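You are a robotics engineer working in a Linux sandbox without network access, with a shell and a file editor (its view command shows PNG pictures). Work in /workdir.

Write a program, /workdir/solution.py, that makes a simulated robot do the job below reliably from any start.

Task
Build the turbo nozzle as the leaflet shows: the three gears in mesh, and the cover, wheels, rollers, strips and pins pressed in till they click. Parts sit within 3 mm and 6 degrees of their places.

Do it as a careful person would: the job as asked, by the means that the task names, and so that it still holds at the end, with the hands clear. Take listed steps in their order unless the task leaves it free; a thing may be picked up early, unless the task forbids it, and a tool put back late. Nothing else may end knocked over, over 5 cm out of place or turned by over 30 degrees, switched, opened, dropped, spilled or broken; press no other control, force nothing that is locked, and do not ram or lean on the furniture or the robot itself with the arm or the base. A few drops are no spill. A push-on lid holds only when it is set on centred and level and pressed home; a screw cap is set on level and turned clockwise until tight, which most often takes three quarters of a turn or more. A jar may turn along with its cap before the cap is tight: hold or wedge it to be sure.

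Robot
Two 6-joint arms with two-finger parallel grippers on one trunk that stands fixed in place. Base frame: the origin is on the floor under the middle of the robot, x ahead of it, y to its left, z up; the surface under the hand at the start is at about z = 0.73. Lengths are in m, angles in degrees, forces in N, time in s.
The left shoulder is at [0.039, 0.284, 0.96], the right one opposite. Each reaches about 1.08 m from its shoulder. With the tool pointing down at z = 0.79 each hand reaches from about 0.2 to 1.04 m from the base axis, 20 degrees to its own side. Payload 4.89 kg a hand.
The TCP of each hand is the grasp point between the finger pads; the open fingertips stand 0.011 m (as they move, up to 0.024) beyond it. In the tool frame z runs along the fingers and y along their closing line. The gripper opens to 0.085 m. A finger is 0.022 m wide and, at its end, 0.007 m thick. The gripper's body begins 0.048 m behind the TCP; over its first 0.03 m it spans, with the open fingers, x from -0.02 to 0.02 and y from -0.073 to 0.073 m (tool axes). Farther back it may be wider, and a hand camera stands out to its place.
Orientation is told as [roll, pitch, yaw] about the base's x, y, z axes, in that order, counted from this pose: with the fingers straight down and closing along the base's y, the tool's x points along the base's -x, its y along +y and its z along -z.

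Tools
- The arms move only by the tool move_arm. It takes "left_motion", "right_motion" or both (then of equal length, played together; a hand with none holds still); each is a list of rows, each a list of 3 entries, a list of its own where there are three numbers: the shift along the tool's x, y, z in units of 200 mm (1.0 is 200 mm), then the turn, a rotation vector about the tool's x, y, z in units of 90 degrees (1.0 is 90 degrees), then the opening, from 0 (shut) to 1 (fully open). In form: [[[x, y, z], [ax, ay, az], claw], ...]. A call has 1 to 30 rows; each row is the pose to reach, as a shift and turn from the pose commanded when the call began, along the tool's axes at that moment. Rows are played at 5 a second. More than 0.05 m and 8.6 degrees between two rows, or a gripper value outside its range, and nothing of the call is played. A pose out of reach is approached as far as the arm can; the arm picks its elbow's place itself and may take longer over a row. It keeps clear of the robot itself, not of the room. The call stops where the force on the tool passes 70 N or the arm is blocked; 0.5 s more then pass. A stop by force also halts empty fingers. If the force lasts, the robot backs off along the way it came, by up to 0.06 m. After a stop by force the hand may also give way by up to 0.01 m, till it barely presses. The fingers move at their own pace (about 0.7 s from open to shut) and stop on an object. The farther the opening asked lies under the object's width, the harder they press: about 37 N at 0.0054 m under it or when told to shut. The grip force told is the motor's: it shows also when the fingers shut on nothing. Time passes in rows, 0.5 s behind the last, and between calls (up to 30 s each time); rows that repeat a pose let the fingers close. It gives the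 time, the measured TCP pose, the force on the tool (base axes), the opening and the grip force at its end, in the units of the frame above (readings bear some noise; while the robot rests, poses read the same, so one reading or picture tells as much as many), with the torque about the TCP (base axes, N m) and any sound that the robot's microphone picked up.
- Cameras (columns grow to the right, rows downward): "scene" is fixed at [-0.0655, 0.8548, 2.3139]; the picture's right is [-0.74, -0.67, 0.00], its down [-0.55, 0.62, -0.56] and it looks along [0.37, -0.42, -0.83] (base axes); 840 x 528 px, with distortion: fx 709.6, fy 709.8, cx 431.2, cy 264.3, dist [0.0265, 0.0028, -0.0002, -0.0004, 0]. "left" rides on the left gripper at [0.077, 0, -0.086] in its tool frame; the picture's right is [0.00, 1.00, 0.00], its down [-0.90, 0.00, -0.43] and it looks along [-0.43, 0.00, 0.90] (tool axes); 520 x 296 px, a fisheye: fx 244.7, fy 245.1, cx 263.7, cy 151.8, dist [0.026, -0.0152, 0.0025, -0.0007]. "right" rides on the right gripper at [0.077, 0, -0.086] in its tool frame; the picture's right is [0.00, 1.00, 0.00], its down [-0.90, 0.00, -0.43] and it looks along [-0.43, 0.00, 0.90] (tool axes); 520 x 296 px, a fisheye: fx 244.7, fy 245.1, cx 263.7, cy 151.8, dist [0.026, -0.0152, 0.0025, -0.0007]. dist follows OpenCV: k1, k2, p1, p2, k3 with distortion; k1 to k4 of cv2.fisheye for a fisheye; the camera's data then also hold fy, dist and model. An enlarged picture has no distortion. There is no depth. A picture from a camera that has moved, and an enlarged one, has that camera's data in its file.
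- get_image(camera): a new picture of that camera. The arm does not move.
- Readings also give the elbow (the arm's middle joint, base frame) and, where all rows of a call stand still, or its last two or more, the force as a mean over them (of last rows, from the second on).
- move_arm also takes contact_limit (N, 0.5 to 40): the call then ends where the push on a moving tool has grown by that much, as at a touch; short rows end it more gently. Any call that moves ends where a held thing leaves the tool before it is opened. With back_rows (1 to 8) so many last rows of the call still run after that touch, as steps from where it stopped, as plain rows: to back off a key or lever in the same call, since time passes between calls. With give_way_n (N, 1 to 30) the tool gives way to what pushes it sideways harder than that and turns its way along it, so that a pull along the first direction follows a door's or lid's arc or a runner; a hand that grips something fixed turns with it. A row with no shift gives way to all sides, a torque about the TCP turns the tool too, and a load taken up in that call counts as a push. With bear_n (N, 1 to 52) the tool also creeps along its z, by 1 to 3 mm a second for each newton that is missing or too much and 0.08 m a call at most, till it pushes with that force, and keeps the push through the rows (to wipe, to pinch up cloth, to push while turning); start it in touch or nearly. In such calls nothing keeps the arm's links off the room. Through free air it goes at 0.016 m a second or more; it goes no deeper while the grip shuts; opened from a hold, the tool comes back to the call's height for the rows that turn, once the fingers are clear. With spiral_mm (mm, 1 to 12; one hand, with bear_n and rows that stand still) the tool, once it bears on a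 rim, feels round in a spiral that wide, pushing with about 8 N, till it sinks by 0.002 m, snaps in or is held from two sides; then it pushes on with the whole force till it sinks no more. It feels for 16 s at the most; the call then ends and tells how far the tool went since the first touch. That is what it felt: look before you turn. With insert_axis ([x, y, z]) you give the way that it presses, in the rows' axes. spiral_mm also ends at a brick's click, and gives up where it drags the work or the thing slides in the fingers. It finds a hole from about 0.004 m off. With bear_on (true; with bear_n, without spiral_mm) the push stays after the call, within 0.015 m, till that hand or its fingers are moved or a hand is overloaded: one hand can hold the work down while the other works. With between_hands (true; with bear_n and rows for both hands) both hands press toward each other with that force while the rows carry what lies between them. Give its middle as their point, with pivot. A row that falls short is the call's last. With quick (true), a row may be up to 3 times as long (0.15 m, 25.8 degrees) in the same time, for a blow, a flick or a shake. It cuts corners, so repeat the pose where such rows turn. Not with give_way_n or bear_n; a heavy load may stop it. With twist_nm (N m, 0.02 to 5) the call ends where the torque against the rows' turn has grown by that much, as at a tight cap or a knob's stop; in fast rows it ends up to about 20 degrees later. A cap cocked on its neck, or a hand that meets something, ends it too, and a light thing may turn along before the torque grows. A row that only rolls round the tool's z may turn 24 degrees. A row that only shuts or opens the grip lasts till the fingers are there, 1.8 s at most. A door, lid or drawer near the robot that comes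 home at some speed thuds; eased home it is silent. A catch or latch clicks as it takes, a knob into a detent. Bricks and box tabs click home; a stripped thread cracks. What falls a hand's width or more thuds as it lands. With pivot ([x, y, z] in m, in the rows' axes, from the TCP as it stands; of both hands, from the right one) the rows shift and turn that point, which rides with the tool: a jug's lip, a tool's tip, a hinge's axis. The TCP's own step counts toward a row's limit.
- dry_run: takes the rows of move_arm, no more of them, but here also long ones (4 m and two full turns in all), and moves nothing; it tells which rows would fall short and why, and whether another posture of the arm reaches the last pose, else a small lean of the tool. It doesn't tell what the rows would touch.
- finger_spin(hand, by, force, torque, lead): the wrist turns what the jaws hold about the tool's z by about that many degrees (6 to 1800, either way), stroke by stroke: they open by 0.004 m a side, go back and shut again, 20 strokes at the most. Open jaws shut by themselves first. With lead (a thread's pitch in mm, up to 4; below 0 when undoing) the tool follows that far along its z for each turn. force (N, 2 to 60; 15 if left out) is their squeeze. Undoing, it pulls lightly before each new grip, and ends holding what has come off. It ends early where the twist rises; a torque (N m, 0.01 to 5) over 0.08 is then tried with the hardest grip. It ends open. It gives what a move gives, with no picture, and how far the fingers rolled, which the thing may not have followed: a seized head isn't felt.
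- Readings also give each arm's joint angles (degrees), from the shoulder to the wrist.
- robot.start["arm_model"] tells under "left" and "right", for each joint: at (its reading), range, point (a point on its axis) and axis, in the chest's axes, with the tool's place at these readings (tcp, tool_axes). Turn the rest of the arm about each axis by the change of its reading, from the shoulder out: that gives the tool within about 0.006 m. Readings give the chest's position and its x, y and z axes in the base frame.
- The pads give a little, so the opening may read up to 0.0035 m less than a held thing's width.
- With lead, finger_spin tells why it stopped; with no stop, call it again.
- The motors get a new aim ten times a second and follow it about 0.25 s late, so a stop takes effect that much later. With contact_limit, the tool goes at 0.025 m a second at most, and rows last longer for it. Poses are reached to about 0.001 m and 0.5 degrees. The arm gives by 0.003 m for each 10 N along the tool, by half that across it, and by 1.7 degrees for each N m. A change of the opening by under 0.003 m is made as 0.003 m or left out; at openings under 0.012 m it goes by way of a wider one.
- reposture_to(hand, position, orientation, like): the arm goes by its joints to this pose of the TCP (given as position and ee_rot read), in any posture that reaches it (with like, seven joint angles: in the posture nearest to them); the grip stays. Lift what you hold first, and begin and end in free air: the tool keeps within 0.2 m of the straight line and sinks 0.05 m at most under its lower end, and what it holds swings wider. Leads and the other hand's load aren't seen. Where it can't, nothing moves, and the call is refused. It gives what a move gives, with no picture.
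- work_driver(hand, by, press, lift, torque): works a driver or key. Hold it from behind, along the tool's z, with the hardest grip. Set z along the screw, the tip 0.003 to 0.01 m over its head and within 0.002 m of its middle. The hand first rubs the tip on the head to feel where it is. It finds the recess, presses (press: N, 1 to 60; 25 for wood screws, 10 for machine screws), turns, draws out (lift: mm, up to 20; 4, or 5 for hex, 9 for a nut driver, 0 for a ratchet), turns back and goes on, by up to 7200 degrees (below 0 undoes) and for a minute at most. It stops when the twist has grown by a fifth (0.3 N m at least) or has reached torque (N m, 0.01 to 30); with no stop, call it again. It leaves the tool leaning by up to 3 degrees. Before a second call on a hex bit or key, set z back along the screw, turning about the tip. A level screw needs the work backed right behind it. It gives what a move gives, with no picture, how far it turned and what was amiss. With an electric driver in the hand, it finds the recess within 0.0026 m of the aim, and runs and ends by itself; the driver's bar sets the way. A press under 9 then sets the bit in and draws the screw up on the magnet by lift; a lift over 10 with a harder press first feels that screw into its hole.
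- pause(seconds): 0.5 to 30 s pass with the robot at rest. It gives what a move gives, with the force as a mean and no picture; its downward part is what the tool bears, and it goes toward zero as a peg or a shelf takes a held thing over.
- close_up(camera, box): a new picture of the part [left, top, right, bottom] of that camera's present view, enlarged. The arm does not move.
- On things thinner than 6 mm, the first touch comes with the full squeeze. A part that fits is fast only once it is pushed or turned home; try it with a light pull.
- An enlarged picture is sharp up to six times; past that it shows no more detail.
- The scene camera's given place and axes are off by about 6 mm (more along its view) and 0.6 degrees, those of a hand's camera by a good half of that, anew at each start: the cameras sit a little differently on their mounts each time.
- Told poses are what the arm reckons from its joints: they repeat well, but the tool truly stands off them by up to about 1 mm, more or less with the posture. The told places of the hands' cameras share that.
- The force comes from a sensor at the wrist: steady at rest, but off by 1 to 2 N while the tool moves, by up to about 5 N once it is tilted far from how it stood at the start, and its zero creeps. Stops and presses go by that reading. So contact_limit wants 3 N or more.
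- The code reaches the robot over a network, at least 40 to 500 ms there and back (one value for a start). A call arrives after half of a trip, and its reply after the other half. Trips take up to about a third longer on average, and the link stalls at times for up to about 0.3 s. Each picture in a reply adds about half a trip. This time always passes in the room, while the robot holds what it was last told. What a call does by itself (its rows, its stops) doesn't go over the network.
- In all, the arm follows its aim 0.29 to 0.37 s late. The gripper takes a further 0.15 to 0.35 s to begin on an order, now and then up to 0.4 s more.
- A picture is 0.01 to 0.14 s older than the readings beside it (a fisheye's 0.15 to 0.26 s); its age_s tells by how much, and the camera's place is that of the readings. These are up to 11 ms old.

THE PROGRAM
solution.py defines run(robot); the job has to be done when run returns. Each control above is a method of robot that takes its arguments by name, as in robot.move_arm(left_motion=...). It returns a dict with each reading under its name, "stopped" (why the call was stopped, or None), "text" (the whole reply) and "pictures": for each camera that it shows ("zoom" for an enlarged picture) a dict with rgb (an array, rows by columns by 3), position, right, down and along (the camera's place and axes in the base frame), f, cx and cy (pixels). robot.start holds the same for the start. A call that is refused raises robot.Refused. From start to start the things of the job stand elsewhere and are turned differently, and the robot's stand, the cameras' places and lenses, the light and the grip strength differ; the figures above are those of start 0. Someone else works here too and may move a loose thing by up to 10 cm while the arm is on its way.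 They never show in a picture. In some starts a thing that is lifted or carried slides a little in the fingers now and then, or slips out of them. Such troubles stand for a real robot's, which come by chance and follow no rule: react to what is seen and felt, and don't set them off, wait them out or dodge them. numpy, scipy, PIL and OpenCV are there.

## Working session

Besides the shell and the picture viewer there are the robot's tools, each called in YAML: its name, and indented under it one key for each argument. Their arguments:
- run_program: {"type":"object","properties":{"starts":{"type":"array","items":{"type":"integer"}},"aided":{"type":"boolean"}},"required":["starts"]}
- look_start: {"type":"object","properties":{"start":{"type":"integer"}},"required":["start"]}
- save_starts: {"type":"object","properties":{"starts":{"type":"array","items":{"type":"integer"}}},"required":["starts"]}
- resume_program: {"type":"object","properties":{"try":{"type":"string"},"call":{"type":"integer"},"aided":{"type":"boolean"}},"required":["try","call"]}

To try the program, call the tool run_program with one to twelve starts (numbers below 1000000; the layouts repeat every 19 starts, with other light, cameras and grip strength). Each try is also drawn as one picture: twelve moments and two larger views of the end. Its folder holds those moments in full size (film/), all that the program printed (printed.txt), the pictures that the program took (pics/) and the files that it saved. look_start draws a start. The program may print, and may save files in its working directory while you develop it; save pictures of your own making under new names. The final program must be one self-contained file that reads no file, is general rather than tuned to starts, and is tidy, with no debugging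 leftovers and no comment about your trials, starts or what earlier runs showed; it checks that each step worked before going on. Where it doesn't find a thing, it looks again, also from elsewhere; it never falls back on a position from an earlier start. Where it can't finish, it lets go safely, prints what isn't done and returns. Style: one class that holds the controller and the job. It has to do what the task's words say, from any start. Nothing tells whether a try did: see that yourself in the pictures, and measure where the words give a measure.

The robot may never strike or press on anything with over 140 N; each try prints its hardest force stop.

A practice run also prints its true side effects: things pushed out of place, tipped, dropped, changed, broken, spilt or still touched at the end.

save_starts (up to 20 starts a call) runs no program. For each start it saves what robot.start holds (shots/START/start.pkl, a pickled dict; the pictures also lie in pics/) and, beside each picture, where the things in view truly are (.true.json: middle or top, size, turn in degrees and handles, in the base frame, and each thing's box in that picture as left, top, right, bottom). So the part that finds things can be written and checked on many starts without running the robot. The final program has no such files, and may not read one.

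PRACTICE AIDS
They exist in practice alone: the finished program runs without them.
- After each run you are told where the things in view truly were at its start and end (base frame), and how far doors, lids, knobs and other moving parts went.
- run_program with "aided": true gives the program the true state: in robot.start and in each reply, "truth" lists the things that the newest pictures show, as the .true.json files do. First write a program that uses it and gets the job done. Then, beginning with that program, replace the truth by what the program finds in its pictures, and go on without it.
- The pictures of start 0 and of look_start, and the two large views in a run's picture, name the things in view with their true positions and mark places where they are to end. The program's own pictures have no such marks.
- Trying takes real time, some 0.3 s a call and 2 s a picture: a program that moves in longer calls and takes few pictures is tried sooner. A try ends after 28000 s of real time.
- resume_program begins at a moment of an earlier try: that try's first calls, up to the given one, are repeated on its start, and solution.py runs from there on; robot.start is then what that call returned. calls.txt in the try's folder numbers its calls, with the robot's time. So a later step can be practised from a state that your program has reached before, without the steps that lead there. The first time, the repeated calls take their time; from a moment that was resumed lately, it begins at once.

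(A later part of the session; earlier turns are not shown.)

```bash
cd /workdir; cat dev/a_geo.py dev/b_models.py dev/b_parts.py
```

```text
import re
from functools import lru_cache
from types import SimpleNamespace as Record

import cv2
import numpy as np
from scipy.optimize import least_squares
from scipy.spatial import ConvexHull, cKDTree
from scipy.spatial.transform import Rotation

X, Y, Z = np.eye(3)


# ---------------------------------------------------------------- poses (4 x 4, mm, degrees)

def unit(v):
    return v / np.maximum(np.linalg.norm(v, axis=-1, keepdims=True), 1e-9)


def pose(rotation=None, position=(0, 0, 0)):
    T = np.eye(4)
    if rotation is not None:
        T[:3, :3] = rotation
    T[:3, 3] = position
    return T


def spin(axis, degrees):
    return cv2.Rodrigues(np.asarray(axis, float) * np.radians(degrees))[0]


def turn(axis, degrees):
    return pose(spin(axis, degrees))


def shift(*offset):
    return pose(None, np.ravel(offset))


def inverse(T):
    return pose(T[:3, :3].T, -T[:3, :3].T @ T[:3, 3])


def carry(T, points):
    return points @ T[:3, :3].T + T[:3, 3]


def rotvec(R):
    return Rotation.from_matrix(R[:3, :3]).as_rotvec(degrees=True)


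def nudged(T, step):
    """T shifted by step[:3] and turned about its own origin by the rotation vector step[3:]."""
    return pose(spin(step[3:], 1) @ T[:3, :3], T[:3, 3] + step[:3])


def difference(A, B):
    """The step that takes pose A to pose B."""
    return np.r_[B[:3, 3] - A[:3, 3], rotvec(B[:3, :3] @ A[:3, :3].T)]


def angle_between(a, b):
    return np.degrees(np.arccos(np.clip(np.dot(unit(a), unit(b)), -1, 1)))


# ---------------------------------------------------------------- shapes built from convex solids

def along(axis, s, u, v):
    """Points from a coordinate s on an axis and coordinates u, v on the two other axes."""
    columns = list(np.broadcast_arrays(u, v, s))
    columns.insert(axis, columns.pop())
    return np.stack(columns, -1).astype(float)


def prism(axis, outline, low, high):
    outline = np.array(outline, float)
    bottom, top = (along(axis, s, *outline.T) for s in (low, high))
    sides = np.roll(outline, -1, 0) - outline
    normals = unit(along(axis, 0, sides[:, 1], -sides[:, 0]))
    normals *= np.sign(np.sum(normals * (bottom - bottom.mean(0)), 1))[:, None]
    normals = np.vstack([normals, -np.eye(3)[axis], np.eye(3)[axis]])
    corners = np.vstack([bottom, top])
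    lines = [*zip(bottom, np.roll(bottom, -1, 0)), *zip(top, np.roll(top, -1, 0)), *zip(bottom, top)]
    return Record(normals=normals, offsets=(corners @ normals.T).max(0), corners=corners, lines=lines, profile=None)


def box(x, y, z):
    return prism(2, [(x[0], y[0]), (x[1], y[0]), (x[1], y[1]), (x[0], y[1])], min(z), max(z))


def lathe(axis, profile, centre=(0, 0), bores=()):
    """A turned solid; profile and bores list (place along the axis, radius)."""
    profile = np.array(profile, float)
    angles = np.arange(16) * np.pi / 8
    corners = np.vstack([along(axis, s, centre[0] + r * np.cos(angles), centre[1] + r * np.sin(angles))
                         for s, r in profile])
    slopes = np.diff(profile[:, 1]) / np.diff(profile[:, 0])
    facets = [unit(along(axis, -k, np.cos(angles + np.pi / 16), np.sin(angles + np.pi / 16))) for k in slopes]
    normals = np.vstack(facets + [-np.eye(3)[axis], np.eye(3)[axis]])
    return Record(normals=normals, offsets=(corners @ normals.T).max(0), corners=corners, lines=[],
                  profile=profile, slopes=slopes, axis=axis, centre=np.array(centre, float), bores=bores)


def hull(corners):
    corners = np.array(corners, float)
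    faces = np.unique(ConvexHull(corners).equations.round(6), axis=0)
    return Record(normals=faces[:, :3], offsets=-faces[:, 3], corners=corners, lines=[], profile=None)


def depth_outside(solid, points):
    """Roughly how far points lie outside a solid (negative inside)."""
    if solid.profile is None:
        return (points @ solid.normals.T - solid.offsets).max(-1)
    s, ends = points[..., solid.axis], solid.profile[[0, -1], 0]
    radius = np.linalg.norm(np.delete(points, solid.axis, -1) - solid.centre, axis=-1)
    return np.maximum(radius - np.interp(s, *solid.profile.T), np.maximum(ends[0] - s, s - ends[1]))


def spaced(length, step):
    count = max(1, int(length / step / (2 if length > 60 else 1) + 0.5))
    return (np.arange(count) + 0.5) / count


def circle(solid, s, radius, step):
    count = max(10, round(2 * np.pi * radius / step))
    a = (np.arange(count) + 0.5) * 2 * np.pi / count
    return (along(solid.axis, s, solid.centre[0] + radius * np.cos(a), solid.centre[1] + radius * np.sin(a)),
            along(solid.axis, 0, -np.sin(a), np.cos(a)))


def screen(solids):
    """A union of solids, as far as needed to tell what it hides."""
    return Record(solids=solids, corners=np.vstack([s.corners for s in solids]),
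                  normals=np.vstack([s.normals for s in solids]).astype(np.float32),
                  offsets=np.concatenate([s.offsets for s in solids]).astype(np.float32),
                  starts=np.cumsum([0] + [len(s.offsets) for s in solids[:-1]]))


def shape(solids, step=2.0):
    """A union of solids with points and tangents along its creases, ready for matching to pictures.
    The points lie a step apart, and two steps on long lines."""
    edges, marks = [], []
    for solid in solids:
        for a, b in solid.lines:
            t = spaced(np.linalg.norm(b - a), step)[:, None]
            edges.append((a + t * (b - a), unit(b - a) + 0 * t))
        if solid.profile is not None:
            edges += [circle(solid, s, r, step) for s, r in solid.profile]
            marks += [circle(solid, s, r, step) for s, r in solid.bores]
    points, tangents = (np.vstack(a) for a in zip(*edges))
    u = unit(np.cross(tangents, [0.31, 0.53, 0.79]))
    v = np.cross(tangents, u)
    a = np.arange(16)[:, None, None] * np.pi / 8
    probes = points + 0.1 * (np.cos(a) * u + np.sin(a) * v)
    filled = np.zeros(probes.shape[:2], bool)
    for solid in solids:
        near = depth_outside(solid, points) < 0.2
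        filled[:, near] |= depth_outside(solid, probes[:, near]) < 1e-6
    crease = ~np.isin(filled.sum(0), (8, 16))
    for first, second in cKDTree(np.c_[points, np.abs(tangents)]).query_pairs(0.05):
        crease[max(first, second)] = False
    points, tangents = (np.vstack(a) for a in zip((points[crease], tangents[crease]), *marks))
    return Record(step=step, points=points, tangents=tangents, **vars(screen(solids)))


def contours(model, eye):
    """Points and tangents of all lines of a shape that may show from an eye in its own frame."""
    found = [(model.points, model.tangents)]
    for solid in model.solids:
        if solid.profile is None:
            continue
        across = np.delete(eye, solid.axis) - solid.centre
        for (s0, r0), (s1, r1), slope in zip(solid.profile, solid.profile[1:], solid.slopes):
            cosine = (r0 + slope * (eye[solid.axis] - s0)) / max(np.hypot(*across), 1e-6)
            if abs(cosine) < 1 and s1 - s0 > 0.9 * model.step:
                t = spaced(s1 - s0, model.step)
                for side in (-1, 1):
                    a = np.arctan2(across[1], across[0]) + side * np.arccos(cosine)
                    r = r0 + t * (r1 - r0)
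                    found.append((along(solid.axis, s0 + t * (s1 - s0), solid.centre[0] + r * np.cos(a),
                                        solid.centre[1] + r * np.sin(a)),
                                  unit(along(solid.axis, 1 + 0 * t, slope * np.cos(a), slope * np.sin(a)))))
    return tuple(np.vstack(a) for a in zip(*found))


def hidden(model, points, eye, margin=-0.1):
    """Which points the shape (grown by a margin) hides from an eye; all in the shape's frame."""
    room = model.offsets + np.float32(margin) - model.normals @ eye.astype(np.float32)
    result = np.zeros(len(points), bool)
    for i in range(0, len(points), 500):
        rate = model.normals @ (points[i:i + 500] - eye).T.astype(np.float32)
        reach = room[:, None] / np.where(np.abs(rate) < 1e-6, np.float32(1e-6), rate)
        enters = np.maximum.reduceat(np.where(rate <= -1e-6, reach, 0), model.starts)
        leaves = np.minimum.reduceat(np.where(rate > -1e-6, reach, 1), model.starts)
        result[i:i + 500] = (enters < np.minimum(leaves, 1)).any(0)
    return result


# ---------------------------------------------------------------- the gripper (tool frame)

def fingertip(opening):
    """How far the fingertips stand beyond the TCP."""
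    return np.sqrt(57.5 ** 2 - (opening / 2 - 5.7) ** 2) - 33


def pad_solids(opening):
    """The two finger pads as they look: a rubber facing on a metal plate."""
    t, g = fingertip(opening), opening / 2
    solids = []
    for half, inner, outer in ((10.85, 0, 1.5), (11, 1.5, 6.6)):
        outline = [(half, t - 37.4), (half, t - 5), (half - 0.9, t - 2.1), (half - 5, t)]
        outline += [(-x, z) for x, z in outline[::-1]]
        solids += [prism(1, outline, s * (g + inner), s * (g + outer)) for s in (-1, 1)]
    return solids


@lru_cache(maxsize=None)
def linkage_solids(opening):
    """The gripper without its pads; the first two solids belong to the finger on the -y side."""
    t, g = fingertip(opening), opening / 2
    follower = [(7.5, g + 6.6, t - 5.5), (7.5, g + 11.5, t - 5.5), (7.5, g + 13.5, t - 9), (8, g + 30, t - 42),
                (14, g + 1, t - 37.6), (14, g + 15, t - 37.6), (14, g + 1, t - 52), (8, g + 30, t - 52)]
    link = [(14, g + 1, t - 50), (8, g + 30, t - 50), (20, 5, -60), (20, 5, -86), (20, 24, -86), (8, 65, -60),
            (8, 65, -86)]
    fingers = [hull([(k * x, s * y, z) for x, y, z in corners for k in (-1, 1)])
               for s in (-1, 1) for corners in (follower, link)]
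    camera = hull([(x, y, z) for x, z in ((88, -84), (102, -108), (76, -122), (62, -96), (36, -112), (36, -130))
                   for y in (-17, 17)])
    return fingers + [box((-16, 16), (-40, 40), (-106, -53)), box((-57, -32), (-18, 18), (-126, -87)), camera,
                      box((-39, 39), (-39, 39), (-160, -104)), box((-48, 48), (-48, 48), (-300, -160))]


# ---------------------------------------------------------------- the nozzle
# The housing's frame lies on its underside below the brush's axis, with x toward the tube.
# A part's frame has the housing's axes once the part is built in.

def fork(x, y, half, gap, seat, top, thick=5.0, base=3.0, bevel=1.5):
    y = (y - thick / 2, y + thick / 2)
    prongs = [prism(1, [(x + s * gap, base), (x + s * half, base), (x + s * half, top), (x + s * (gap + bevel), top),
                        (x + s * gap, top - 1.5 * bevel)], *y) for s in (-1, 1)]
    return prongs + [box((x - gap, x + gap), y, (base, seat))]


def pocket(x, y, half_x, half_y, top):
    def wall(middle, half, s):
        return [(middle + s * half, 3), (middle + s * (half + 3), 3), (middle + s * (half + 3), top),
                (middle + s * (half + 0.9), top), (middle + s * half, top - 1.35)]
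    return [prism(1, wall(x, half_x, s), y - half_y - 3, y + half_y + 3) for s in (-1, 1)] + \
           [prism(0, wall(y, half_y, s), x - half_x - 0.9, x + half_x + 0.9) for s in (-1, 1)]


def rod(radius, low, high, bevel=0.6, bores=()):
    return lathe(1, [(low, radius - bevel), (low + bevel, radius), (high - bevel, radius), (high, radius - bevel)],
                 bores=bores)


def disc(radius, low, high):
    return lathe(1, [(low, radius), (high, radius)])


def housing_solids():
    solids = [box((-52, 94), (-136, 136), (0, 3)), box((-52, -49), (-136, 136), (3, 16.7)),
              box((91, 94), (-136, 136), (3, 16.7)), box((-28, -25), (-110, 110), (3, 16.7)),
              box((74.2, 81.1), (-50, 50), (3, 16.5)), box((74.2, 76.8), (-46.6, 46.6), (16.5, 22.3)),
              lathe(0, [(81.8, 17.4), (134, 17.4)], (0, 23.1)), lathe(0, [(134, 18.3), (148.4, 18.3)], (0, 23.1))]
    for s in (-1, 1):
        solids += [box((-49, 91), (s * 133, s * 136), (3, 16.7)), lathe(2, [(3, 11), (16.7, 11)], (0, s * 122)),
                   lathe(2, [(16.7, 6.6), (20.7, 6.6)], (0, s * 122), bores=[(20.7, 3.2)]),
                   box((25.6, 74.2), (s * 43.1, s * 50), (3, 16.5)), box((32.2, 74.2), (s * 44, s * 46.6), (16.5, 22.3)),
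                   box((25.6, 28.8), (s * 46.6, s * 50), (16.5, 21.4)),
                   box((29.6, 42.4), (s * 56.7, s * 127.3), (3, 11))]
        solids += pocket(0, s * 97, 13.3, 6.8, 15) + pocket(36, s * 92, 6.4, 35.3, 17)
        solids += fork(30.6, -34 + s * 7, 7.3, 3.3, 22, 29.5) + fork(52.1, -0.4 + s * 19.4, 7.8, 3.8, 21.5, 29.8)
        for k in (-1, 1):
            solids += fork(-39, s * 80 + k * 13, 6.3, 2.8, 32, 39) + fork(70.1, s * 88 + k * 9, 7.3, 3.3, 24, 31.4)
    return solids


TABLE_LEVEL, BOARD_LEVEL, BOARD_X, BOARD_Y = -13.0, -1.0, (-76, 222), (-400, 400)
LEAFLET_FOOT, LEAFLET_SLOPE, LEAFLET_TOP, LEAFLET_WIDTH = 242, 0.5, 255, 420
BACK_WALL, SIDE_WALL = 440, -700


def leaflet_solid(ends):
    ridge = LEAFLET_FOOT + LEAFLET_SLOPE * (LEAFLET_TOP - TABLE_LEVEL)
    return prism(1, [(LEAFLET_FOOT - 3, TABLE_LEVEL), (BACK_WALL, TABLE_LEVEL), (ridge, LEAFLET_TOP), (ridge - 12, LEAFLET_TOP)],
                 ends[0] - 4, ends[1] + 4)


def fence_solids():
    """The wooden fences that keep the housing on its spot."""
    sides = [(x, (s * 55, s * 110)) for x in ((-64.3, -52.3), (94.3, 106.3)) for s in (-1, 1)]
    sides += [((-5.5, 64), (s * 136.3, s * 148.3)) for s in (-1, 1)]
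    return [box(x, y, (BOARD_LEVEL, 7.6)) for x, y in sides]


def holder_solids():
    """The wooden holders for parts on the board."""
    solids = []
    for s in (-1, 1):
        solids += [lathe(2, [(0, 11), (15, 11)], (64 + s * 35, -335))]
        solids += fork(179, 270 + s * 97, 9, 4.4, 15, 25, 6, 0) + fork(99, 215 + s * 19.4, 7.8, 3.8, 18.5, 27, base=0)
        solids += fork(99, 305 + s * 7, 7.3, 3.3, 12, 19.5, base=0)
        for y in (-200, -270):
            solids += fork(29, y + s * 13, 6.8, 2.8, 9.5, 16.5, base=0) + fork(99, y + s * 9, 7.3, 3.3, 18, 25.5, base=0)
    return solids


def flat_hold(axis, width, u, v, middle=0.0, where=None, cost=0.0):
    """A way to hold a part: the jaws close along an axis and touch it within the ranges u and v of the other two."""
    u, v = (a.ravel() for a in np.meshgrid(*(np.linspace(low, high, int(high - low) + 1) for low, high in (u, v))))
    keep = np.ones(len(u), bool) if where is None else where(u, v)
    return Record(axis=axis, width=width, cost=cost, contact=along(axis, middle, u[keep], v[keep]))


def rim_hold(radius, low, high):
    return flat_hold(0, 2 * radius, (low, high), (0, 0))


def face_hold(width, radius):
    return flat_hold(1, width, (-radius, radius), (-radius, radius), where=lambda u, v: np.hypot(u, v) < radius)


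def end_hold(length, middle=0.0):
    return flat_hold(1, length, (-1, 1), (-1, 1), middle, cost=4.0)


def part_kinds():
    """For each kind of part: its shape, its paints, the ways it may lie, its symmetries, its places in the
    housing, the ways to hold it and the ways to set it down, the handiest first."""
    flat_ways = [np.eye(3), spin(X, 90), spin(Y, 90), spin(X, 180)]
    round_ways = [np.eye(3), spin(X, 90), spin(X, 65)]
    half_turn = [np.eye(3), spin(Z, 180)]

    def kind(name, solids, paints, rests, twins, places, holds, stands, turned=False, clicks=False, entered=5.5, fringe=0.0,
             sidestep=0.0, step=1.5):
        model = shape(solids, step)
        low, high = model.corners.min(0), model.corners.max(0)
        return Record(name=name, model=model, paints=paints, rests=rests, twins=twins, places=places, holds=holds,
                      stands=stands, turned=turned, clicks=clicks, entered=entered, fringe=fringe, sidestep=sidestep,
                      middle=(low + high) / 2, radius=np.linalg.norm(high - low) / 2)

    sole = [box((-28, -25), (-110, 110), (-12.6, 9.7))]
    for s in (-1, 1):
        sole += [box((s * 15, s * 28), (-110, 110), (9.7, 12.7)), box((-15, 15), (s * 88, s * 110), (9.7, 12.7)),
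                 box((-25, 25), (s * 107, s * 110), (-12.6, 9.7)), box((25, 28), (s * 55, s * 110), (-12.6, 9.7)),
                 lathe(2, [(-12.6, 12.5), (-8.7, 12.5)], (0, s * 122), bores=[(-8.7, 7)]),
                 box((s * 17.5, s * 25.5), (-40, 40), (12.7, 13.3))]
    cover = [box((-26, 26), (-50, 50), (13.5, 16.4)), box((23.1, 26), (-50, 50), (-16.4, 13.5))]
    cover += [box((-26, 23.1), (s * 47.1, s * 50), (-16.4, 13.5)) for s in (-1, 1)]
    strip = [box((-5.9, 5.9), (-34.75, 34.75), (-10, 9.1)), box((-3.15, 3.15), (-33.25, 33.25), (9.1, 24))]
    upright = [np.eye(3)]
    return [
        kind('bearing block', fork(0, 0, 13, 4.4, 1, 17, 13, -17, 1.4), ['white'], flat_ways, half_turn,
             [shift(0, s * 97, 20) for s in (1, -1)],
             [flat_hold(0, 26, (-6.5, 6.5), (-17, 17)),
              flat_hold(1, 13, (-13, 13), (-17, 17), where=lambda u, v: (np.abs(u) > 4.4) | (v < 1))], flat_ways[:3]),
        kind('idler gear', [disc(12.4, -4, 4), rod(3, -9.5, 9.5)], ['white'], round_ways + [spin(X, 45)], half_turn,
             [shift(30.6, -34, 25)], [rim_hold(12.7, -4, 4), face_hold(8, 12), end_hold(19)], upright, turned=True, step=1.2),
        kind('turbine', [disc(20, -15.6, 15.6), rod(3.5, -30, 23), disc(7.3, -38, -30)], ['yellow'],
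             [spin(X, angle) for angle in (0, 20, 65, -60, -90)], upright, [shift(52.1, -0.3, 25)],
             [rim_hold(20, -15, 15), face_hold(31.2, 19)], upright, turned=True),
        kind('brush roll', [disc(12.2, -86.4, 86.4), disc(8, -90, 90), rod(4, -103, 103), disc(16.4, -38, -30)],
             ['orange'], upright, upright, [shift(0, 0, 25)], [rim_hold(15, -16, 16)], upright, turned=True, entered=4.0,
             fringe=2.5, step=2),
        kind('cover', cover, ['glass'], flat_ways + [spin(Y, -90)], upright, [shift(55, 0, 32.9)],
             [flat_hold(0, 52, (-16, 16), (13.5, 16.4))], upright + [spin(Y, 90)], clicks=True, entered=8.5,
             sidestep=0.2, step=1.8),
        kind('roller', [rod(9, -10, 10, 1.2), rod(2.5, -15.5, 15.5)], ['blue'], round_ways[:2] + [spin(X, 50)], half_turn,
             [shift(-39, s * 80, 34.6) for s in (1, -1)], [rim_hold(9, -8.8, 8.8), end_hold(31)], upright,
             turned=True, clicks=True, entered=6.0, step=1.2),
        kind('bristle strip', strip, ['black'],
             upright + [spin(Y, angle) for angle in (90, 65, 115)] + [spin(X, s * 18) @ spin(Y, 90) for s in (1, -1)],
             half_turn, [shift(36, s * 92, 21) for s in (1, -1)],
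             [flat_hold(0, 12, (-20, 20), (-10, 9.5)), flat_hold(1, 70, (-5.6, 5.6), (-10, 9.5), cost=2.0)],
             upright + [spin(Y, 90)], clicks=True, entered=4.4, step=1.2),
        kind('wheel', [rod(19, -6, 6, 1.5, bores=[(-6, 13), (6, 13)]), rod(3, -11.5, 11.5)], ['black', 'grey'],
             round_ways, half_turn, [shift(70.1, s * 88, 27) for s in (1, -1)],
             [rim_hold(19, -4.5, 4.5), face_hold(12, 17.5), end_hold(23)], upright, turned=True, clicks=True,
             entered=6.0),
        kind('sole', sole, ['red', 'black', 'grey', 'white'], upright, upright, [shift(0, 0, 29.3)],
             [flat_hold(0, 13, (-16, 16), (9.7, 12.7), middle=-21.5), flat_hold(0, 56, (-16, 16), (9.7, 12.7))],
             upright, entered=2.5, sidestep=-1.2, step=2),
        kind('lock pin', [lathe(1, [(-9, 8.8), (7.5, 8.8), (9, 7.4)]), lathe(1, [(-23, 1.6), (-21.1, 2.9), (-9, 2.9)])],
             ['red'], [spin(X, angle) for angle in (0, 90, -90, 22, -25)], upright,
             [pose(spin(X, 90), (0, s * 122, 29.9)) for s in (1, -1)], [rim_hold(8.8, -9, 7.5), end_hold(32, -7)], upright,
             turned=True, clicks=True, entered=11.5, step=1.2),
    ]


KINDS = {kind.name: kind for kind in part_kinds()}
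HOUSING, TRAY = shape(housing_solids() + fence_solids()), shape(housing_solids())
FENCES, HOLDERS = screen(fence_solids()), screen(holder_solids())
```

```bash
cd /workdir; cat dev/c_vis.py dev/d_kin.py
```

```text
# ---------------------------------------------------------------- matching shapes to pictures

def project(view, points):
    q = (points - view.camera[:3, 3]) @ view.camera[:3, :3]
    return view.f * q[..., :2] / np.maximum(q[..., 2:], 1.0) + view.centre


def sight_lines(view, pixels):
    pixels = np.asarray(pixels, float)
    q = np.concatenate([(pixels - view.centre) / view.f, np.ones(pixels.shape[:-1] + (1,))], -1)
    return q @ view.camera[:3, :3].T


def on_level(view, pixels, height):
    rays = sight_lines(view, pixels)
    return view.camera[:3, 3] + rays * (height - view.camera[2, 3]) / np.minimum(rays[..., 2:], -1e-3)


def in_picture(view, pixels, border=4):
    return np.all((pixels > border) & (pixels < np.array(view.rgb.shape[1::-1]) - 1 - border), -1)


def visible_lines(model, T, view):
    """The contour points of a placed shape that the view can see, in the shape's frame."""
    eye = carry(inverse(T), view.camera[:3, 3])
    points, tangents = contours(model, eye)
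    keep = in_picture(view, project(view, carry(T, points)))
    keep &= np.abs(np.sum(tangents * unit(points - eye), 1)) < 0.95
    points, tangents = points[keep], tangents[keep]
    keep = ~hidden(model, points, eye)
    points, tangents = points[keep], tangents[keep]
    for other, place, margin in view.screens:
        if other is not model:
            back = inverse(place)
            keep = ~hidden(other, carry(back @ T, points), carry(back, view.camera[:3, 3]), margin)
            points, tangents = points[keep], tangents[keep]
    return points, tangents


def drawn_lines(view, T, points, tangents):
    """Where contour points fall in the picture, and the picture's normals of their lines."""
    pixels = project(view, carry(T, points))
    ahead = unit(project(view, carry(T, points + 0.2 * tangents)) - pixels)
    return pixels, np.c_[-ahead[:, 1], ahead[:, 0]]


def edge_offsets(view, pixels, normals, reach):
    """For each point the offset along its normal to the likeliest edge, and how clear that edge is."""
    steps = np.arange(-int(reach) - 3, int(reach) + 4)
    sideways = np.c_[normals[:, 1], -normals[:, 0]]
    line = pixels[:, None] + steps[:, None] * normals[:, None]
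    samples = sum(cv2.remap(view.smooth, (line + k * sideways[:, None]).astype(np.float32), None,
                            cv2.INTER_LINEAR, borderMode=cv2.BORDER_REPLICATE) for k in (-3, -1, 1, 3)) / 4
    slope = np.linalg.norm(samples[:, 2:] - samples[:, :-2], axis=-1) / 2
    left, middle, right = slope[:, :-2], slope[:, 1:-1], slope[:, 2:]
    clear = np.clip(middle / view.grain - 1, 0, None) * (middle >= left) * (middle >= right)
    clear = clear / (clear + 2)
    best = np.argmax(clear * np.exp(-0.7 * (steps[2:-2] / reach) ** 2), 1)
    left, middle, right, clear = (a[np.arange(len(best)), best] for a in (left, middle, right, clear))
    return steps[2:-2][best] + np.clip(0.5 * (right - left) / (2 * middle - left - right + 1e-6), -0.5, 0.5), clear


def pixel_motion(view, T, points, normals):
    """How far each contour point moves along its normal for a step of the pose, in pixels."""
    world = carry(T, points)
    q = (world - view.camera[:3, 3]) @ view.camera[:3, :3]
    gain = view.f / q[:, 2:] * np.c_[normals, -np.sum(normals * q[:, :2], 1) / q[:, 2]] @ view.camera[:3, :3].T
    return np.c_[gain, np.radians(np.cross(world - T[:3, 3], gain))]


def refine(model, T, views, reaches, slack=(10, 10, 10, 20, 20, 20), anchor=None):
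    """Pull a placed shape onto the edges in the views. Reaches are search widths in mm, coarse to fine;
    slack tells how far (mm, degrees) the pose is likely to lie from the anchor. The share tells how much of the
    outline has met an edge; in the even share, lines of each direction count alike, however short they are."""
    anchor = T if anchor is None else anchor
    prior = belief(slack) if np.ndim(slack) == 1 else slack
    weight, hits = prior, []
    for reach in reaches:
        seen = [(view, *visible_lines(model, T, view)) for view in views]
        seen = [item for item in seen if len(item[1]) > 3]
        for _ in range(2):
            rows, hits = [], []
            for view, points, tangents in seen:
                scale = view.f / np.linalg.norm(carry(T, points.mean(0)) - view.camera[:3, 3])
                width = max(reach * scale, 2.0)
                pixels, normals = drawn_lines(view, T, points, tangents)
                offsets, clear = edge_offsets(view, pixels, normals, width)
                rows.append(np.c_[pixel_motion(view, T, points, normals) / width, offsets / width,
                                  clear * min(width, 4.0) ** 2 / 2])
                hits.append(np.c_[clear * np.exp(-0.5 * (offsets / max(0.3 * scale, 1.2)) ** 2), normals])
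            if not rows:
                break
            rows = np.vstack(rows)
            motion, offsets, clear = rows[:, :6], rows[:, 6], rows[:, 7]
            step = np.zeros(6)
            for spread in (0.7, 0.4, 0.3):
                trust = clear / (1 + ((offsets - motion @ step) / spread) ** 2) ** 2
                weight = (motion.T * trust) @ motion + prior
                step = np.linalg.solve(weight, (motion.T * trust) @ offsets + prior @ difference(T, anchor))
            T = nudged(T, step)
    hits, normals = np.hsplit(np.vstack(hits or [np.array([0.0, 1, 0])]), [1])
    rarity = np.sum(normals @ np.linalg.inv(normals.T @ normals + 3 * np.eye(2)) * normals, 1)
    return Record(T=T, weight=weight - prior, total=len(hits), share=hits.mean(), even_share=rarity @ hits[:, 0] / rarity.sum())


def edge_maps(view, blur):
    """How clearly an edge of each of eight directions passes near each pixel."""
    blur = round(blur * 2) / 2
    if blur not in view.maps:
        dx, dy = (cv2.Sobel(view.smooth, cv2.CV_32F, *d, scale=0.125) for d in ((1, 0), (0, 1)))
        xx, yy, xy = (np.einsum('ijk,ijk->ij', a, b) for a, b in ((dx, dx), (dy, dy), (dx, dy)))
        xx, yy, xy = (cv2.GaussianBlur(a, (0, 0), 1.0) for a in (xx, yy, xy))
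        strength = np.sqrt(np.hypot(xx - yy, 2 * xy))
        clear = np.clip(strength / view.grain - 1, 0, None)
        clear = clear / (clear + 2) * (strength > 0.8 * cv2.dilate(strength, np.ones((3, 3))))
        heading = np.arctan2(2 * xy, xx - yy)
        size = 2 * int(blur / 2) + 1
        maps = [cv2.dilate(clear * np.maximum(np.cos(heading - k * np.pi / 4), 0) ** 3, np.ones((size, size)))
                for k in range(8)]
        view.maps[blur] = np.stack([cv2.GaussianBlur(m.astype(np.float32), (0, 0), blur / 2) for m in maps])
    return view.maps[blur]


def slide_scores(view, pixels, normals, shifts, blur):
    """The edge support of drawn lines for each of some shifts in the picture."""
    maps = edge_maps(view, blur)
    bins = np.rint(np.arctan2(normals[:, 1], normals[:, 0]) * 8 / np.pi).astype(int) % 8
    height, width = maps.shape[1:]
    columns = np.clip(np.rint(pixels[:, 0]).astype(int) + shifts[:, :1], 0, width - 1)
    rows = np.clip(np.rint(pixels[:, 1]).astype(int) + shifts[:, 1:], 0, height - 1)
    return maps.ravel()[(bins * height + rows) * width + columns].sum(1)


def square_of_shifts(reach, step):
    ticks = np.rint(np.arange(-np.ceil(reach / step), np.ceil(reach / step) + 1) * step).astype(int)
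    return np.stack(np.meshgrid(ticks, ticks), -1).reshape(-1, 2)


def slide(model, T, view, reach):
    """The placed shape, moved across the view by up to reach mm to where it meets the most edges."""
    points, tangents = visible_lines(model, T, view)
    if len(points) < 4:
        return T
    every = 1 + len(points) // 700
    depth = (carry(T, points.mean(0)) - view.camera[:3, 3]) @ view.camera[:3, 2]
    step = max(1.0, reach * view.f / depth / 14)
    shifts = square_of_shifts(reach * view.f / depth, step)
    scores = slide_scores(view, *drawn_lines(view, T, points[::every], tangents[::every]), shifts, max(2.0, step))
    return shift(view.camera[:3, :2] @ shifts[np.argmax(scores)] * depth / view.f) @ T


def relocate(model, T, views, prior, reaches, turns=()):
    """Match a shape that should be at a pose but may have shifted by up to the longest of some reaches, or turned."""
    view, tried, fits = views[-1], [], []

    def attempt(starts):
        for start in starts:
            if all(np.abs(difference(start, other)).max() > 0.7 for other in tried):
                fit = refine(model, start, views, (1.3, 0.8, 0.5, 0.4), prior, T)
                step = difference(T, fit.T)
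                fit.merit = fit.even_share - 0.02 * np.log1p(step @ prior @ step)
                tried.extend([start, fit.T])
                fits.append(fit)
        return max(fits, key=lambda fit: fit.merit)

    attempt([T] + [slide(model, T, view, reach) for reach in reaches])
    best = attempt([slide(model, nudged(T, np.r_[0, 0, 0, angles]), view, reaches[-1]) for angles in turns])
    return attempt([shift(offset * axis) @ best.T for axis in view.camera[:3, :2].T for offset in (-1.6, 1.6, -3.2, 3.2)])


def belief(slack, axes=np.eye(3)):
    """A prior for a pose that is likely off by so many mm along, and degrees about, some axes."""
    axes = np.kron(np.eye(2), axes)
    return axes @ np.diag(1 / np.square(slack)) @ axes.T


def make_view(rgb, f, centre, camera, screens=()):
    smooth = cv2.GaussianBlur(np.sqrt(rgb.astype(np.float32) + 4) * 24, (0, 0), 0.9)
    grain = np.percentile(np.linalg.norm(smooth[::3, 2::3][:, :150] - smooth[::3, 0::3][:, :150], axis=-1), 30)
    return Record(rgb=rgb, smooth=smooth, grain=max(0.7, 0.9 * grain), f=f, centre=np.array(centre, float),
                  camera=camera, screens=list(screens), maps={}, sought=None)


def camera_offset(views):
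    """From pictures of the fingertips, in the tool's frame: the pose in which the pads appear, and how well they fit."""
    ticks = np.arange(-11, 11.1, 0.6, dtype=np.float32)
    offsets = np.stack(np.meshgrid(ticks, ticks, ticks), -1).reshape(-1, 3)
    pads = [shape(pad_solids(view.opening), 1.0) for view in views]
    view = views[len(views) // 2]
    points, tangents = (a[::4] for a in visible_lines(pads[len(views) // 2], np.eye(4), view))
    normals = drawn_lines(view, np.eye(4), points, tangents)[1]
    bins = np.rint(np.arctan2(normals[:, 1], normals[:, 0]) * 8 / np.pi).astype(int) % 8
    scores = 0
    for point, direction in zip(points, bins):
        pixels = np.clip(np.rint(project(view, point + offsets)).astype(int), 0, np.array(view.rgb.shape[1::-1]) - 1)
        scores = scores + edge_maps(view, 2.5)[direction, pixels[:, 1], pixels[:, 0]]
    T = shift(offsets[np.argmax(scores)])
    fits = [refine(pad, T, [view], (0.6, 0.4, 0.3, 0.3), (5, 5, 5, 0.4, 0.4, 0.4)) for pad, view in zip(pads, views)]
    weight = np.diag([0, 0, 0, 1, 1, 1]) / 0.3 ** 2 + sum(fit.weight for fit in fits)
    pull = sum(fit.weight @ difference(T, fit.T) for fit in fits)
    return nudged(T, np.linalg.solve(weight + 1e-6 * np.eye(6), pull)), min(fit.share for fit in fits)


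# ---------------------------------------------------------------- the arms

DOWN = np.diag([-1.0, 1.0, -1.0])
UPPER_ARM, FOREARM, WRIST_LINK, WRIST_OFFSET, HAND_LENGTH = 425, 392, 100, 134, 242
FULL_OPENING = 85.0


def posture(arm, T):
    """For tool poses in the base frame: the arm's heading and wrist angles, points along its links,
    and how much reach it has to spare."""
    wrist = T[..., :3, 3] - HAND_LENGTH * T[..., :3, 2]
    out = wrist - arm.base
    span = np.maximum(np.hypot(out[..., 0], out[..., 1]), WRIST_OFFSET)
    heading = np.arctan2(out[..., 1], out[..., 0]) + arm.side * np.arcsin(WRIST_OFFSET / span)
    forward = along(2, 0, np.cos(heading), np.sin(heading))
    M = np.stack([forward, np.cross(Z, forward), Z + 0 * forward], -2) @ T[..., :3, :3] @ DOWN
    pitch, roll = np.arctan2(M[..., 0, 2], M[..., 2, 2]), np.arctan2(M[..., 1, 0], M[..., 1, 1])
    angles = np.degrees(np.stack([heading, pitch, -np.arcsin(np.clip(M[..., 1, 2], -1, 1)), roll], -1))

    def in_plane(ahead, above):
        return ahead[..., None] * forward + above[..., None] * Z

    knuckle = wrist - WRIST_LINK * in_plane(np.cos(pitch), -np.sin(pitch))
    ahead, above = np.sum((knuckle - arm.base) * forward, -1), knuckle[..., 2] - arm.base[2]
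    length = np.hypot(ahead, above)
    bend = (UPPER_ARM ** 2 + length ** 2 - FOREARM ** 2) / (2 * UPPER_ARM * length)
    rise = np.arctan2(above, ahead) + np.arccos(np.clip(bend, -1, 1))
    elbow, cuff = arm.base + UPPER_ARM * in_plane(np.cos(rise), np.sin(rise)), arm.base + in_plane(ahead, above)
    spare = np.minimum(np.minimum(ahead - 200, UPPER_ARM + FOREARM - 8 - length),
                       4 * ((80, 70, 168) - np.abs(angles[..., 1:])).min(-1))
    return Record(angles=angles, spare=spare, links=np.stack([(elbow + cuff) / 2, cuff, knuckle, wrist], -2))


def tool_rotation(angles):
    return Rotation.from_euler('Z', angles[0], degrees=True).as_matrix() @ \
        Rotation.from_euler('YXZ', angles[1:], degrees=True).as_matrix() @ DOWN


def line_of_poses(start, goal, length=4.0, angle=1.0):
    """Poses on the straight way to a goal, at most so many mm and degrees apart."""
    step = difference(start, goal)
    count = int(max(np.linalg.norm(step[:3]) / length, np.linalg.norm(step[3:]) / angle)) + 1
    return [nudged(start, step * (i + 1) / count) for i in range(count)]


def eased(poses, length=42.0, angle=7.2):
    """Rows picked from closely spaced poses so that the move starts and ends gently."""
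    steps = np.array([difference(a, b) for a, b in zip(poses, poses[1:])])
    cost = np.maximum(np.linalg.norm(steps[:, :3], axis=1) / length, np.linalg.norm(steps[:, 3:], axis=1) / angle)
    done = np.r_[0, np.cumsum(cost)]
    count = int(done[-1]) + 3
    pace = np.minimum(np.minimum(np.arange(count), np.arange(count)[::-1]) + 0.8, 2.0)
    marks = np.cumsum(pace) / pace.sum() * done[-1]
    return [poses[np.argmin(np.abs(done - mark))] for mark in marks[:-1]] + [poses[-1]]
```

```bash
cd /workdir; cat dev/e_find.py
```

```text
# ---------------------------------------------------------------- finding parts by their paint
# A paint is a range of log(red / green) and log(blue / green), both counted from the board's grey,
# and a range of log brightness counted from the bare surface nearby.

PAINTS = {'red': ((0.62, 9), (-0.35, 0.3), (-9, 9)), 'orange': ((0.42, 0.8), (-9, -0.38), (-9, 9)),
          'yellow': ((0.0, 0.36), (-9, -0.7), (-9, 9)), 'blue': ((-9, -0.32), (0.38, 9), (-9, 9)),
          'glass': ((-0.45, -0.16), (0.05, 0.34), (-0.6, 9)), 'black': ((-0.11, 0.06), (-0.02, 0.17), (-9, -0.62)),
          'grey': ((-0.11, -0.01), (0.05, 0.16), (-0.62, 9)), 'pale': ((-0.08, 0.07), (-0.09, 0.07), (-0.3, 9))}
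WOOD = np.array([0.17, -0.29, -0.15])
GLARE = np.log([205, 245])  # over this range of brightness, colours fade toward white
SHRINK = 2
SURE, LIKELY = 0.95, 0.62


def tints(view):
    """Log red / green, log blue / green and log green of a picture, at reduced size."""
    small = cv2.resize(view.rgb.astype(np.float32), None, fx=1 / SHRINK, fy=1 / SHRINK, interpolation=cv2.INTER_AREA)
    red, green, blue = cv2.split(np.log(cv2.GaussianBlur(small, (0, 0), 0.8) + 1))
    return np.dstack([red - green, blue - green, green])


def small_pixels(view):
    rows, columns = np.indices(np.array(view.rgb.shape[:2]) // SHRINK)
    return (np.dstack([columns, rows]) + 0.5) * SHRINK - 0.5


def on_board(points, margin=0.0):
    return (points[..., 0] > BOARD_X[0] - margin) & (points[..., 0] < BOARD_X[1] + margin) & \
        (np.abs(points[..., 1]) < BOARD_Y[1] + margin)


def in_housing(point, margin=0.0):
    return -55 - margin < point[0] < 97 + margin and abs(point[1]) < 139 + margin


def level_at(points):
    return np.where(on_board(points), BOARD_LEVEL, TABLE_LEVEL)


def pixels_per_mm(view, point):
    return view.f / max((point - view.camera[:3, 3]) @ view.camera[:3, 2], 1.0)


def stencil(view, solids, T, corner=(0, 0), cell=SHRINK, size=None):
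    """The area that placed solids cover in the view, on a grid of cells that starts at a corner."""
    mask = np.zeros(np.array(view.rgb.shape[:2]) // SHRINK if size is None else size[::-1], np.uint8)
    for solid in solids:
        pixels = np.clip((project(view, carry(T, solid.corners)) - corner + 0.5) / cell - 0.5, -4000, 4000)
        cv2.fillConvexPoly(mask, cv2.convexHull(np.rint(pixels * 8).astype(np.int32)), 1, cv2.LINE_8, 3)
    return mask


def grown(mask, cells):
    return cv2.dilate(mask.astype(np.uint8), cv2.getStructuringElement(cv2.MORPH_ELLIPSE, (2 * int(cells) + 1,) * 2))


def backdrop(light, bare, size):
    """The brightness of a bare surface around each pixel, leaving out what stands out from it."""
    small = [cv2.resize(a.astype(np.float32), None, fx=0.25, fy=0.25, interpolation=cv2.INTER_NEAREST) for a in (light, bare)]
    level = usual = np.median(light[bare]) if bare.mean() > 0.01 else np.percentile(light, 80)
    for spread in (0.3, 0.12, 0.08):
        weight = small[1] / (1 + ((small[0] - level) / spread) ** 4)
        total, count = (cv2.GaussianBlur(a, (0, 0), size / 4) for a in (weight * small[0], weight))
        level = (total + 0.003 * usual) / (count + 0.003)
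    return cv2.resize(level, light.shape[::-1])


def outlined(light, area, reach):
    """The parts of an evenly coloured area that lie between sharp edges: a white thing may be no brighter than the board."""
    slope = np.hypot(*(cv2.Sobel(light, cv2.CV_32F, *d, scale=0.125) for d in ((1, 0), (0, 1))))
    inner = grown(~area, 2) == 0
    sharp = inner & (slope > max(0.025, 4 * np.median(slope[inner]) if inner.any() else 0))
    return area & (grown(grown(sharp, reach) == 0, reach) == 0)


def paint_view(view, grey, blocked):
    """Add to a view a mask for each paint; blocked marks the pixels that show known things."""
    hue, light = np.split(tints(view) - np.r_[grey, 0], [2], -1)
    fade = -grey * np.clip((light - GLARE[0]) / (GLARE[1] - GLARE[0]), 0, 1)
    hues = [hue - np.clip(hue, np.minimum(fade, 0), np.maximum(fade, 0)), hue]
    light, pixels = light[..., 0].astype(np.float32), small_pixels(view)
    scale = pixels_per_mm(view, on_level(view, np.array(view.rgb.shape[1::-1]) / 2, 0)) / SHRINK
    over_board = on_board(on_level(view, pixels, BOARD_LEVEL), 1.5)
    over_table = ~over_board & ~on_board(on_level(view, pixels, TABLE_LEVEL), 1.5)
    board = (np.abs(hues[0]).max(-1) < 0.06) & over_board & ~blocked
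    wood = (np.abs(hue - WOOD[:2]).max(-1) < 0.1) & over_table & ~blocked
    level = light - np.where(over_board, backdrop(light, board, 16 * scale), backdrop(light, wood, 16 * scale) - WOOD[2])
    view.paints = {name: np.any([cv2.inRange(np.dstack([hue, level]), *np.array(ranges, float).T) for hue in hues], 0)
                   for name, ranges in PAINTS.items()}
    plain = over_table & (np.abs(hues[0] + (0, 0.02)).max(-1) < 0.1)
    view.paints['pale'] &= over_board
    view.paints['white'] = (view.paints['pale'] & (level > 0.1)) | (plain & (level > -0.55))
    view.paints['whitish'] = view.paints['white'] | outlined(light, view.paints['pale'] & ~blocked, 6 * scale)
    view.paints['black'] |= plain & (level < -0.3)
    view.blocked, view.scale = blocked, scale
    return view


def by_outline(view, kind):
    """A white part may hardly stand out from the board; where it is sought above all, its outline has to do."""
    return kind is not None and view.sought is kind and kind.paints == ['white']


def paint_of(view, kind):
    return np.any([view.paints[name] for name in kind.paints], 0) & ~view.blocked


def paint_scores(view, kind, T, shifts):
    """For each shift in the picture: the painted share of the part's area less that of a band around it."""
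    cell = max(1.0, kind.radius ** 0.5 / 2.6 * pixels_per_mm(view, T[:3, 3]))
    pixels = project(view, carry(T, kind.model.corners))
    corner = pixels.min(0) - 3 * cell
    size = np.minimum((pixels.max(0) - corner) / cell + 4, 200).astype(int)
    inside = stencil(view, kind.model.solids, T, corner, cell, size)
    if kind.name not in view.maps:
        seen = np.pad(np.dstack([paint_of(view, kind), ~view.blocked]).astype(np.float32), ((1, 1), (1, 1), (0, 0)))
        view.maps[kind.name] = seen
    seen, shares = view.maps[kind.name], []
    for mask in (inside, grown(inside, 2) - inside):
        spots = (np.argwhere(mask)[:, ::-1] + 0.5) * cell + corner - 0.5
        spots = spots[::1 + len(spots) // 150]
        columns, rows = (np.clip(((spots[:, i] + shifts[:, i:i + 1] + 0.5) // SHRINK).astype(int) + 1, 0,
                                 seen.shape[1 - i] - 1) for i in (0, 1))
        painted, counted = seen.reshape(-1, 2)[rows * seen.shape[1] + columns].sum(1).T
        shares.append(painted / np.maximum(counted, 0.6 * len(spots) + 1e-6))
    return shares[0] - shares[1]


def resting_pose(kind, R, spot):
    """The part, turned by R, standing on the surface under a spot."""
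    T = pose(R, spot - R @ kind.middle)
    corners = carry(T, kind.model.corners)
    return shift(0, 0, np.max(level_at(corners) - corners[:, 2])) @ T


def guesses(view, kind, pixel, reach, rotations, count):
    """The best few poses for a part that shows within reach (mm) of a pixel."""
    found = []
    for R in rotations:
        T = resting_pose(kind, R, on_level(view, pixel, 5.0))
        lift = shift(0, 0, 16 if in_housing(on_level(view, pixel, 25.0)) else 0)
        T = lift @ resting_pose(kind, R, on_level(view, pixel, carry(lift @ T, kind.middle)[2]))
        scale = pixels_per_mm(view, T[:3, 3])
        step = max(1.0, kind.radius ** 0.5 / 3 * scale)
        shifts = square_of_shifts(reach * scale, max(2 * step, reach * scale / 6))
        best = shifts[np.argmax(paint_scores(view, kind, T, shifts))]
        shifts = best + square_of_shifts(max(3 * step, reach * scale / 6), step)
        scores = (0.25 if by_outline(view, kind) else 0.6) * paint_scores(view, kind, T, shifts)
        points, tangents = visible_lines(kind.model, T, view)
        if len(points) > 8:
            every = 1 + len(points) // 120
            pixels, normals = drawn_lines(view, T, points[::every], tangents[::every])
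            scores += slide_scores(view, pixels, normals, shifts, max(2.0, min(1.5 * step, 8.0))) / len(pixels)
        middle = carry(T, kind.middle)
        moved = on_level(view, project(view, middle) + shifts[np.argmax(scores)], middle[2])
        found.append((scores.max(), shift(moved - middle) @ T))
    chosen = []
    for _, T in sorted(found, key=lambda item: -item[0]):
        if len(chosen) < count and all(apart(kind, T, other)[1] > 22 for other in chosen):
            chosen.append(T)
    return chosen


def apart(kind, A, B):
    """The distance and the least angle between two poses of a part."""
    turns = [A[:3, :3] @ twin for twin in kind.twins]
    if kind.turned:
        angle = min(angle_between(R[:, 1], B[:3, 1]) for R in turns)
    else:
        angle = min(np.degrees(np.arccos(np.clip((np.sum(R * B[:3, :3]) - 1) / 2, -1, 1))) for R in turns)
    return np.linalg.norm(A[:3, 3] - B[:3, 3]), angle


@lru_cache(maxsize=None)
def resting_rotations(name):
    kind = KINDS[name]
    rotations = []
    for rest in kind.rests:
        for yaw in np.arange(0, 360, 6 if kind.radius > 80 else 10 if kind.radius > 35 else 15):
            T = pose(spin(Z, yaw) @ rest)
            if all(apart(kind, T, other)[1] > 5.5 for other in rotations):
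                rotations.append(T)
    return [T[:3, :3] for T in rotations]


def deepened(kind, T, views):
    """The pose moved along the first view's line of sight to where the last view agrees best."""
    points, tangents = visible_lines(kind.model, T, views[-1])
    if len(views) < 2 or len(points) < 8:
        return T
    ray = unit(T[:3, 3] - views[0].camera[:3, 3])
    steps = np.arange(-24, 16.6, 1.5)
    shifts = project(views[-1], T[:3, 3] + steps[:, None] * ray) - project(views[-1], T[:3, 3])
    shifts = np.rint(shifts).astype(int)
    pixels, normals = drawn_lines(views[-1], T, points, tangents)
    scores = slide_scores(views[-1], pixels, normals, shifts, 5.0) / len(points)
    scores += 0.6 * paint_scores(views[-1], kind, T, shifts) - 0.003 * np.abs(steps)
    return shift(steps[np.argmax(scores)] * ray) @ T


def rated(kind, fit, views):
    """A finding with a score that tells how well its edges and its paint show."""
    still = np.zeros((1, 2), int)
    shown = np.mean([in_picture(view, project(view, carry(fit.T, kind.model.corners))).mean() for view in views])
    paint = np.mean([paint_scores(view, kind, fit.T, still)[0] for view in views])
    if by_outline(views[0], kind):
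        area = stencil(views[0], kind.model.solids, fit.T) > 0
        pale = views[0].paints['pale'][area].sum() / (area.sum() + 1)
        paint = max(paint, 0.45 * min(pale / 0.8, 1) ** 2)
    corners = carry(fit.T, kind.model.corners)
    gap = np.min(corners[:, 2] - np.where(on_board(corners, -2), BOARD_LEVEL, TABLE_LEVEL))
    score = fit.share * (0.7 + 0.3 * shown) + 0.5 * paint - max(0.45 - paint, 0) - 0.04 * max(-gap - 2, 0)
    return Record(kind=kind, T=fit.T, score=score, share=fit.share, paint=paint, gap=gap, close=len(views) > 1)


def fitted(kind, T, views):
    coarse = kind.radius ** 0.5 / 1.6
    slack = (8, 8, 8, 20, 20, 20) if len(views) > 1 else (8, 8, 1.5, 6, 6, 20)
    return rated(kind, refine(kind.model, T, views, (coarse, 0.65 * coarse, 1.2, 0.7), slack), views)


def best_of(findings):
    return max(findings, key=lambda thing: thing.score)


def identify(kind, views, pixel, reach):
    """The best pose for a part of a kind near a pixel of the first view."""
    starts = guesses(views[0], kind, pixel, reach, resting_rotations(kind.name), 5 if len(views) > 1 else 2)
    if len(views) == 1:
        return best_of(fitted(kind, T, views) for T in starts)
    best = best_of(fitted(kind, T, views) for T in starts[:2] + [deepened(kind, T, views) for T in starts])
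    lean = min(15.0, 500 / kind.radius)
    starts = [nudged(best.T, np.r_[0, 0, 0, lean * axis]) for axis in (X, -X, Y, -Y, 0 * Z)]
    starts += [best.T @ shift(0, slip, 0) for slip in (-8, -4, 4, 8) if kind.radius > 35]
    return best_of([best] + [fitted(kind, T, views) for T in starts])


def blobs(view, kind, free):
    """The pixels around which the kind's main paint gathers, the densest first."""
    size = kind.radius / 2.5
    paint = view.paints['whitish' if by_outline(view, kind) else kind.paints[0]]
    density = cv2.GaussianBlur((paint & free).astype(np.float32), (0, 0), size * view.scale, borderType=cv2.BORDER_CONSTANT)
    span = 2 * int(size * view.scale) + 1
    peaks = np.argwhere((density >= cv2.dilate(density, np.ones((span, span)))) & (density > 1.3 / size))
    peaks = sorted(peaks, key=lambda peak: -density[tuple(peak)])[:9 if view.sought is kind else 5]
    return [(peak[::-1] + 0.5) * SHRINK - 0.5 for peak in peaks]


def footprint(thing):
    return cv2.convexHull(carry(thing.T, thing.kind.model.corners)[:, :2].astype(np.float32))


def gap_between(first, second):
    """How far two findings lie apart, as seen from above."""
    outlines = [footprint(first), footprint(second)]
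    return min(-cv2.pointPolygonTest(outline, corner.tolist(), True)
               for outline, other in (outlines, outlines[::-1]) for corner in other[:, 0])


def overlap(first, second):
    """Whether two findings claim the same room, as seen from above."""
    outlines = [footprint(first), footprint(second)]
    shared = cv2.intersectConvexConvex(*outlines)[0]
    return shared > 0.45 * min(cv2.contourArea(outline) for outline in outlines)


def search(view, kinds):
    """All parts of some kinds that show in a view."""
    found, free = [], ~view.blocked
    for kind in sorted(kinds, key=lambda kind: (kind.paints[0] in ('black', 'white'), -kind.radius)):
        for pixel in blobs(view, kind, free):
            thing = identify(kind, [view], pixel, 6 + kind.radius / 4)
            if thing.score > LIKELY and thing.paint > 0.25:
                found.append(thing)
            if thing.score > SURE:
                free = free & (grown(stencil(view, kind.model.solids, thing.T), 2) == 0)
    return found


def wall_shown(views, T):
    """How clearly the lower edge of the cover's long wall shows in those views that face it; middling if none does."""
    points, signs = along(1, np.arange(-42.0, 42, 1.5), 26, -16.4), []
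    for view in views:
        eye = carry(inverse(T), view.camera[:3, 3])
        if eye[0] > 0.23 * eye[2]:
            offsets, clear = edge_offsets(view, *drawn_lines(view, T, points, Y), max(1.5 * pixels_per_mm(view, T[:3, 3]), 2))
            signs.append(np.mean(clear * np.exp(-0.5 * ((offsets - np.median(offsets)) / 1.5) ** 2)))
    return max(signs, default=0.3)


def leaflet_end(view, grey, side):
    """How far the leaflet reaches to one side, or None if its end doesn't show."""
    ys = side * np.arange(100.0, 330, 3)
    points = np.stack([along(1, ys, LEAFLET_FOOT + LEAFLET_SLOPE * h, TABLE_LEVEL + h) for h in (12, 30, 50, 70)])
    pixels = project(view, points)
    tint = cv2.remap(tints(view), ((pixels + 0.5) / SHRINK - 0.5).astype(np.float32), None, cv2.INTER_LINEAR)
    votes = np.where(tint[..., 1] - grey[1] > 0.6 * WOOD[1], 1, -1) * in_picture(view, pixels)
    tally = np.cumsum(votes.sum(0))
    end = np.argmax(tally)
    return ys[end] if min(tally[end], tally[end] - tally[-1]) > 10 else None


def dark_tray(view, blocked, height):
    """Rough poses for the housing: the largest dark patch in a view from above."""
    light = tints(view)[..., 2]
    dark = (light < np.percentile(light[~blocked], 70) - 0.6) & ~blocked
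    dark = cv2.morphologyEx(dark.astype(np.uint8), cv2.MORPH_CLOSE, np.ones((5, 5)))
    dark = cv2.morphologyEx(dark, cv2.MORPH_OPEN, np.ones((21, 21)))
    count, labels, stats, _ = cv2.connectedComponentsWithStats(dark)
    if count < 2:
        return []
    spots = on_level(view, small_pixels(view)[labels == 1 + np.argmax(stats[1:, 4])], height + 10)[:, :2]
    middle, (length, width), yaw = cv2.minAreaRect(spots.astype(np.float32))
    yaw = (yaw + 90 * (length > width) + 90) % 180 - 90
    return [pose(spin(Z, yaw + off), (*middle, height)) @ shift(-21, 0, 0) for off in (0, -4, 4, -8, 8)]
```

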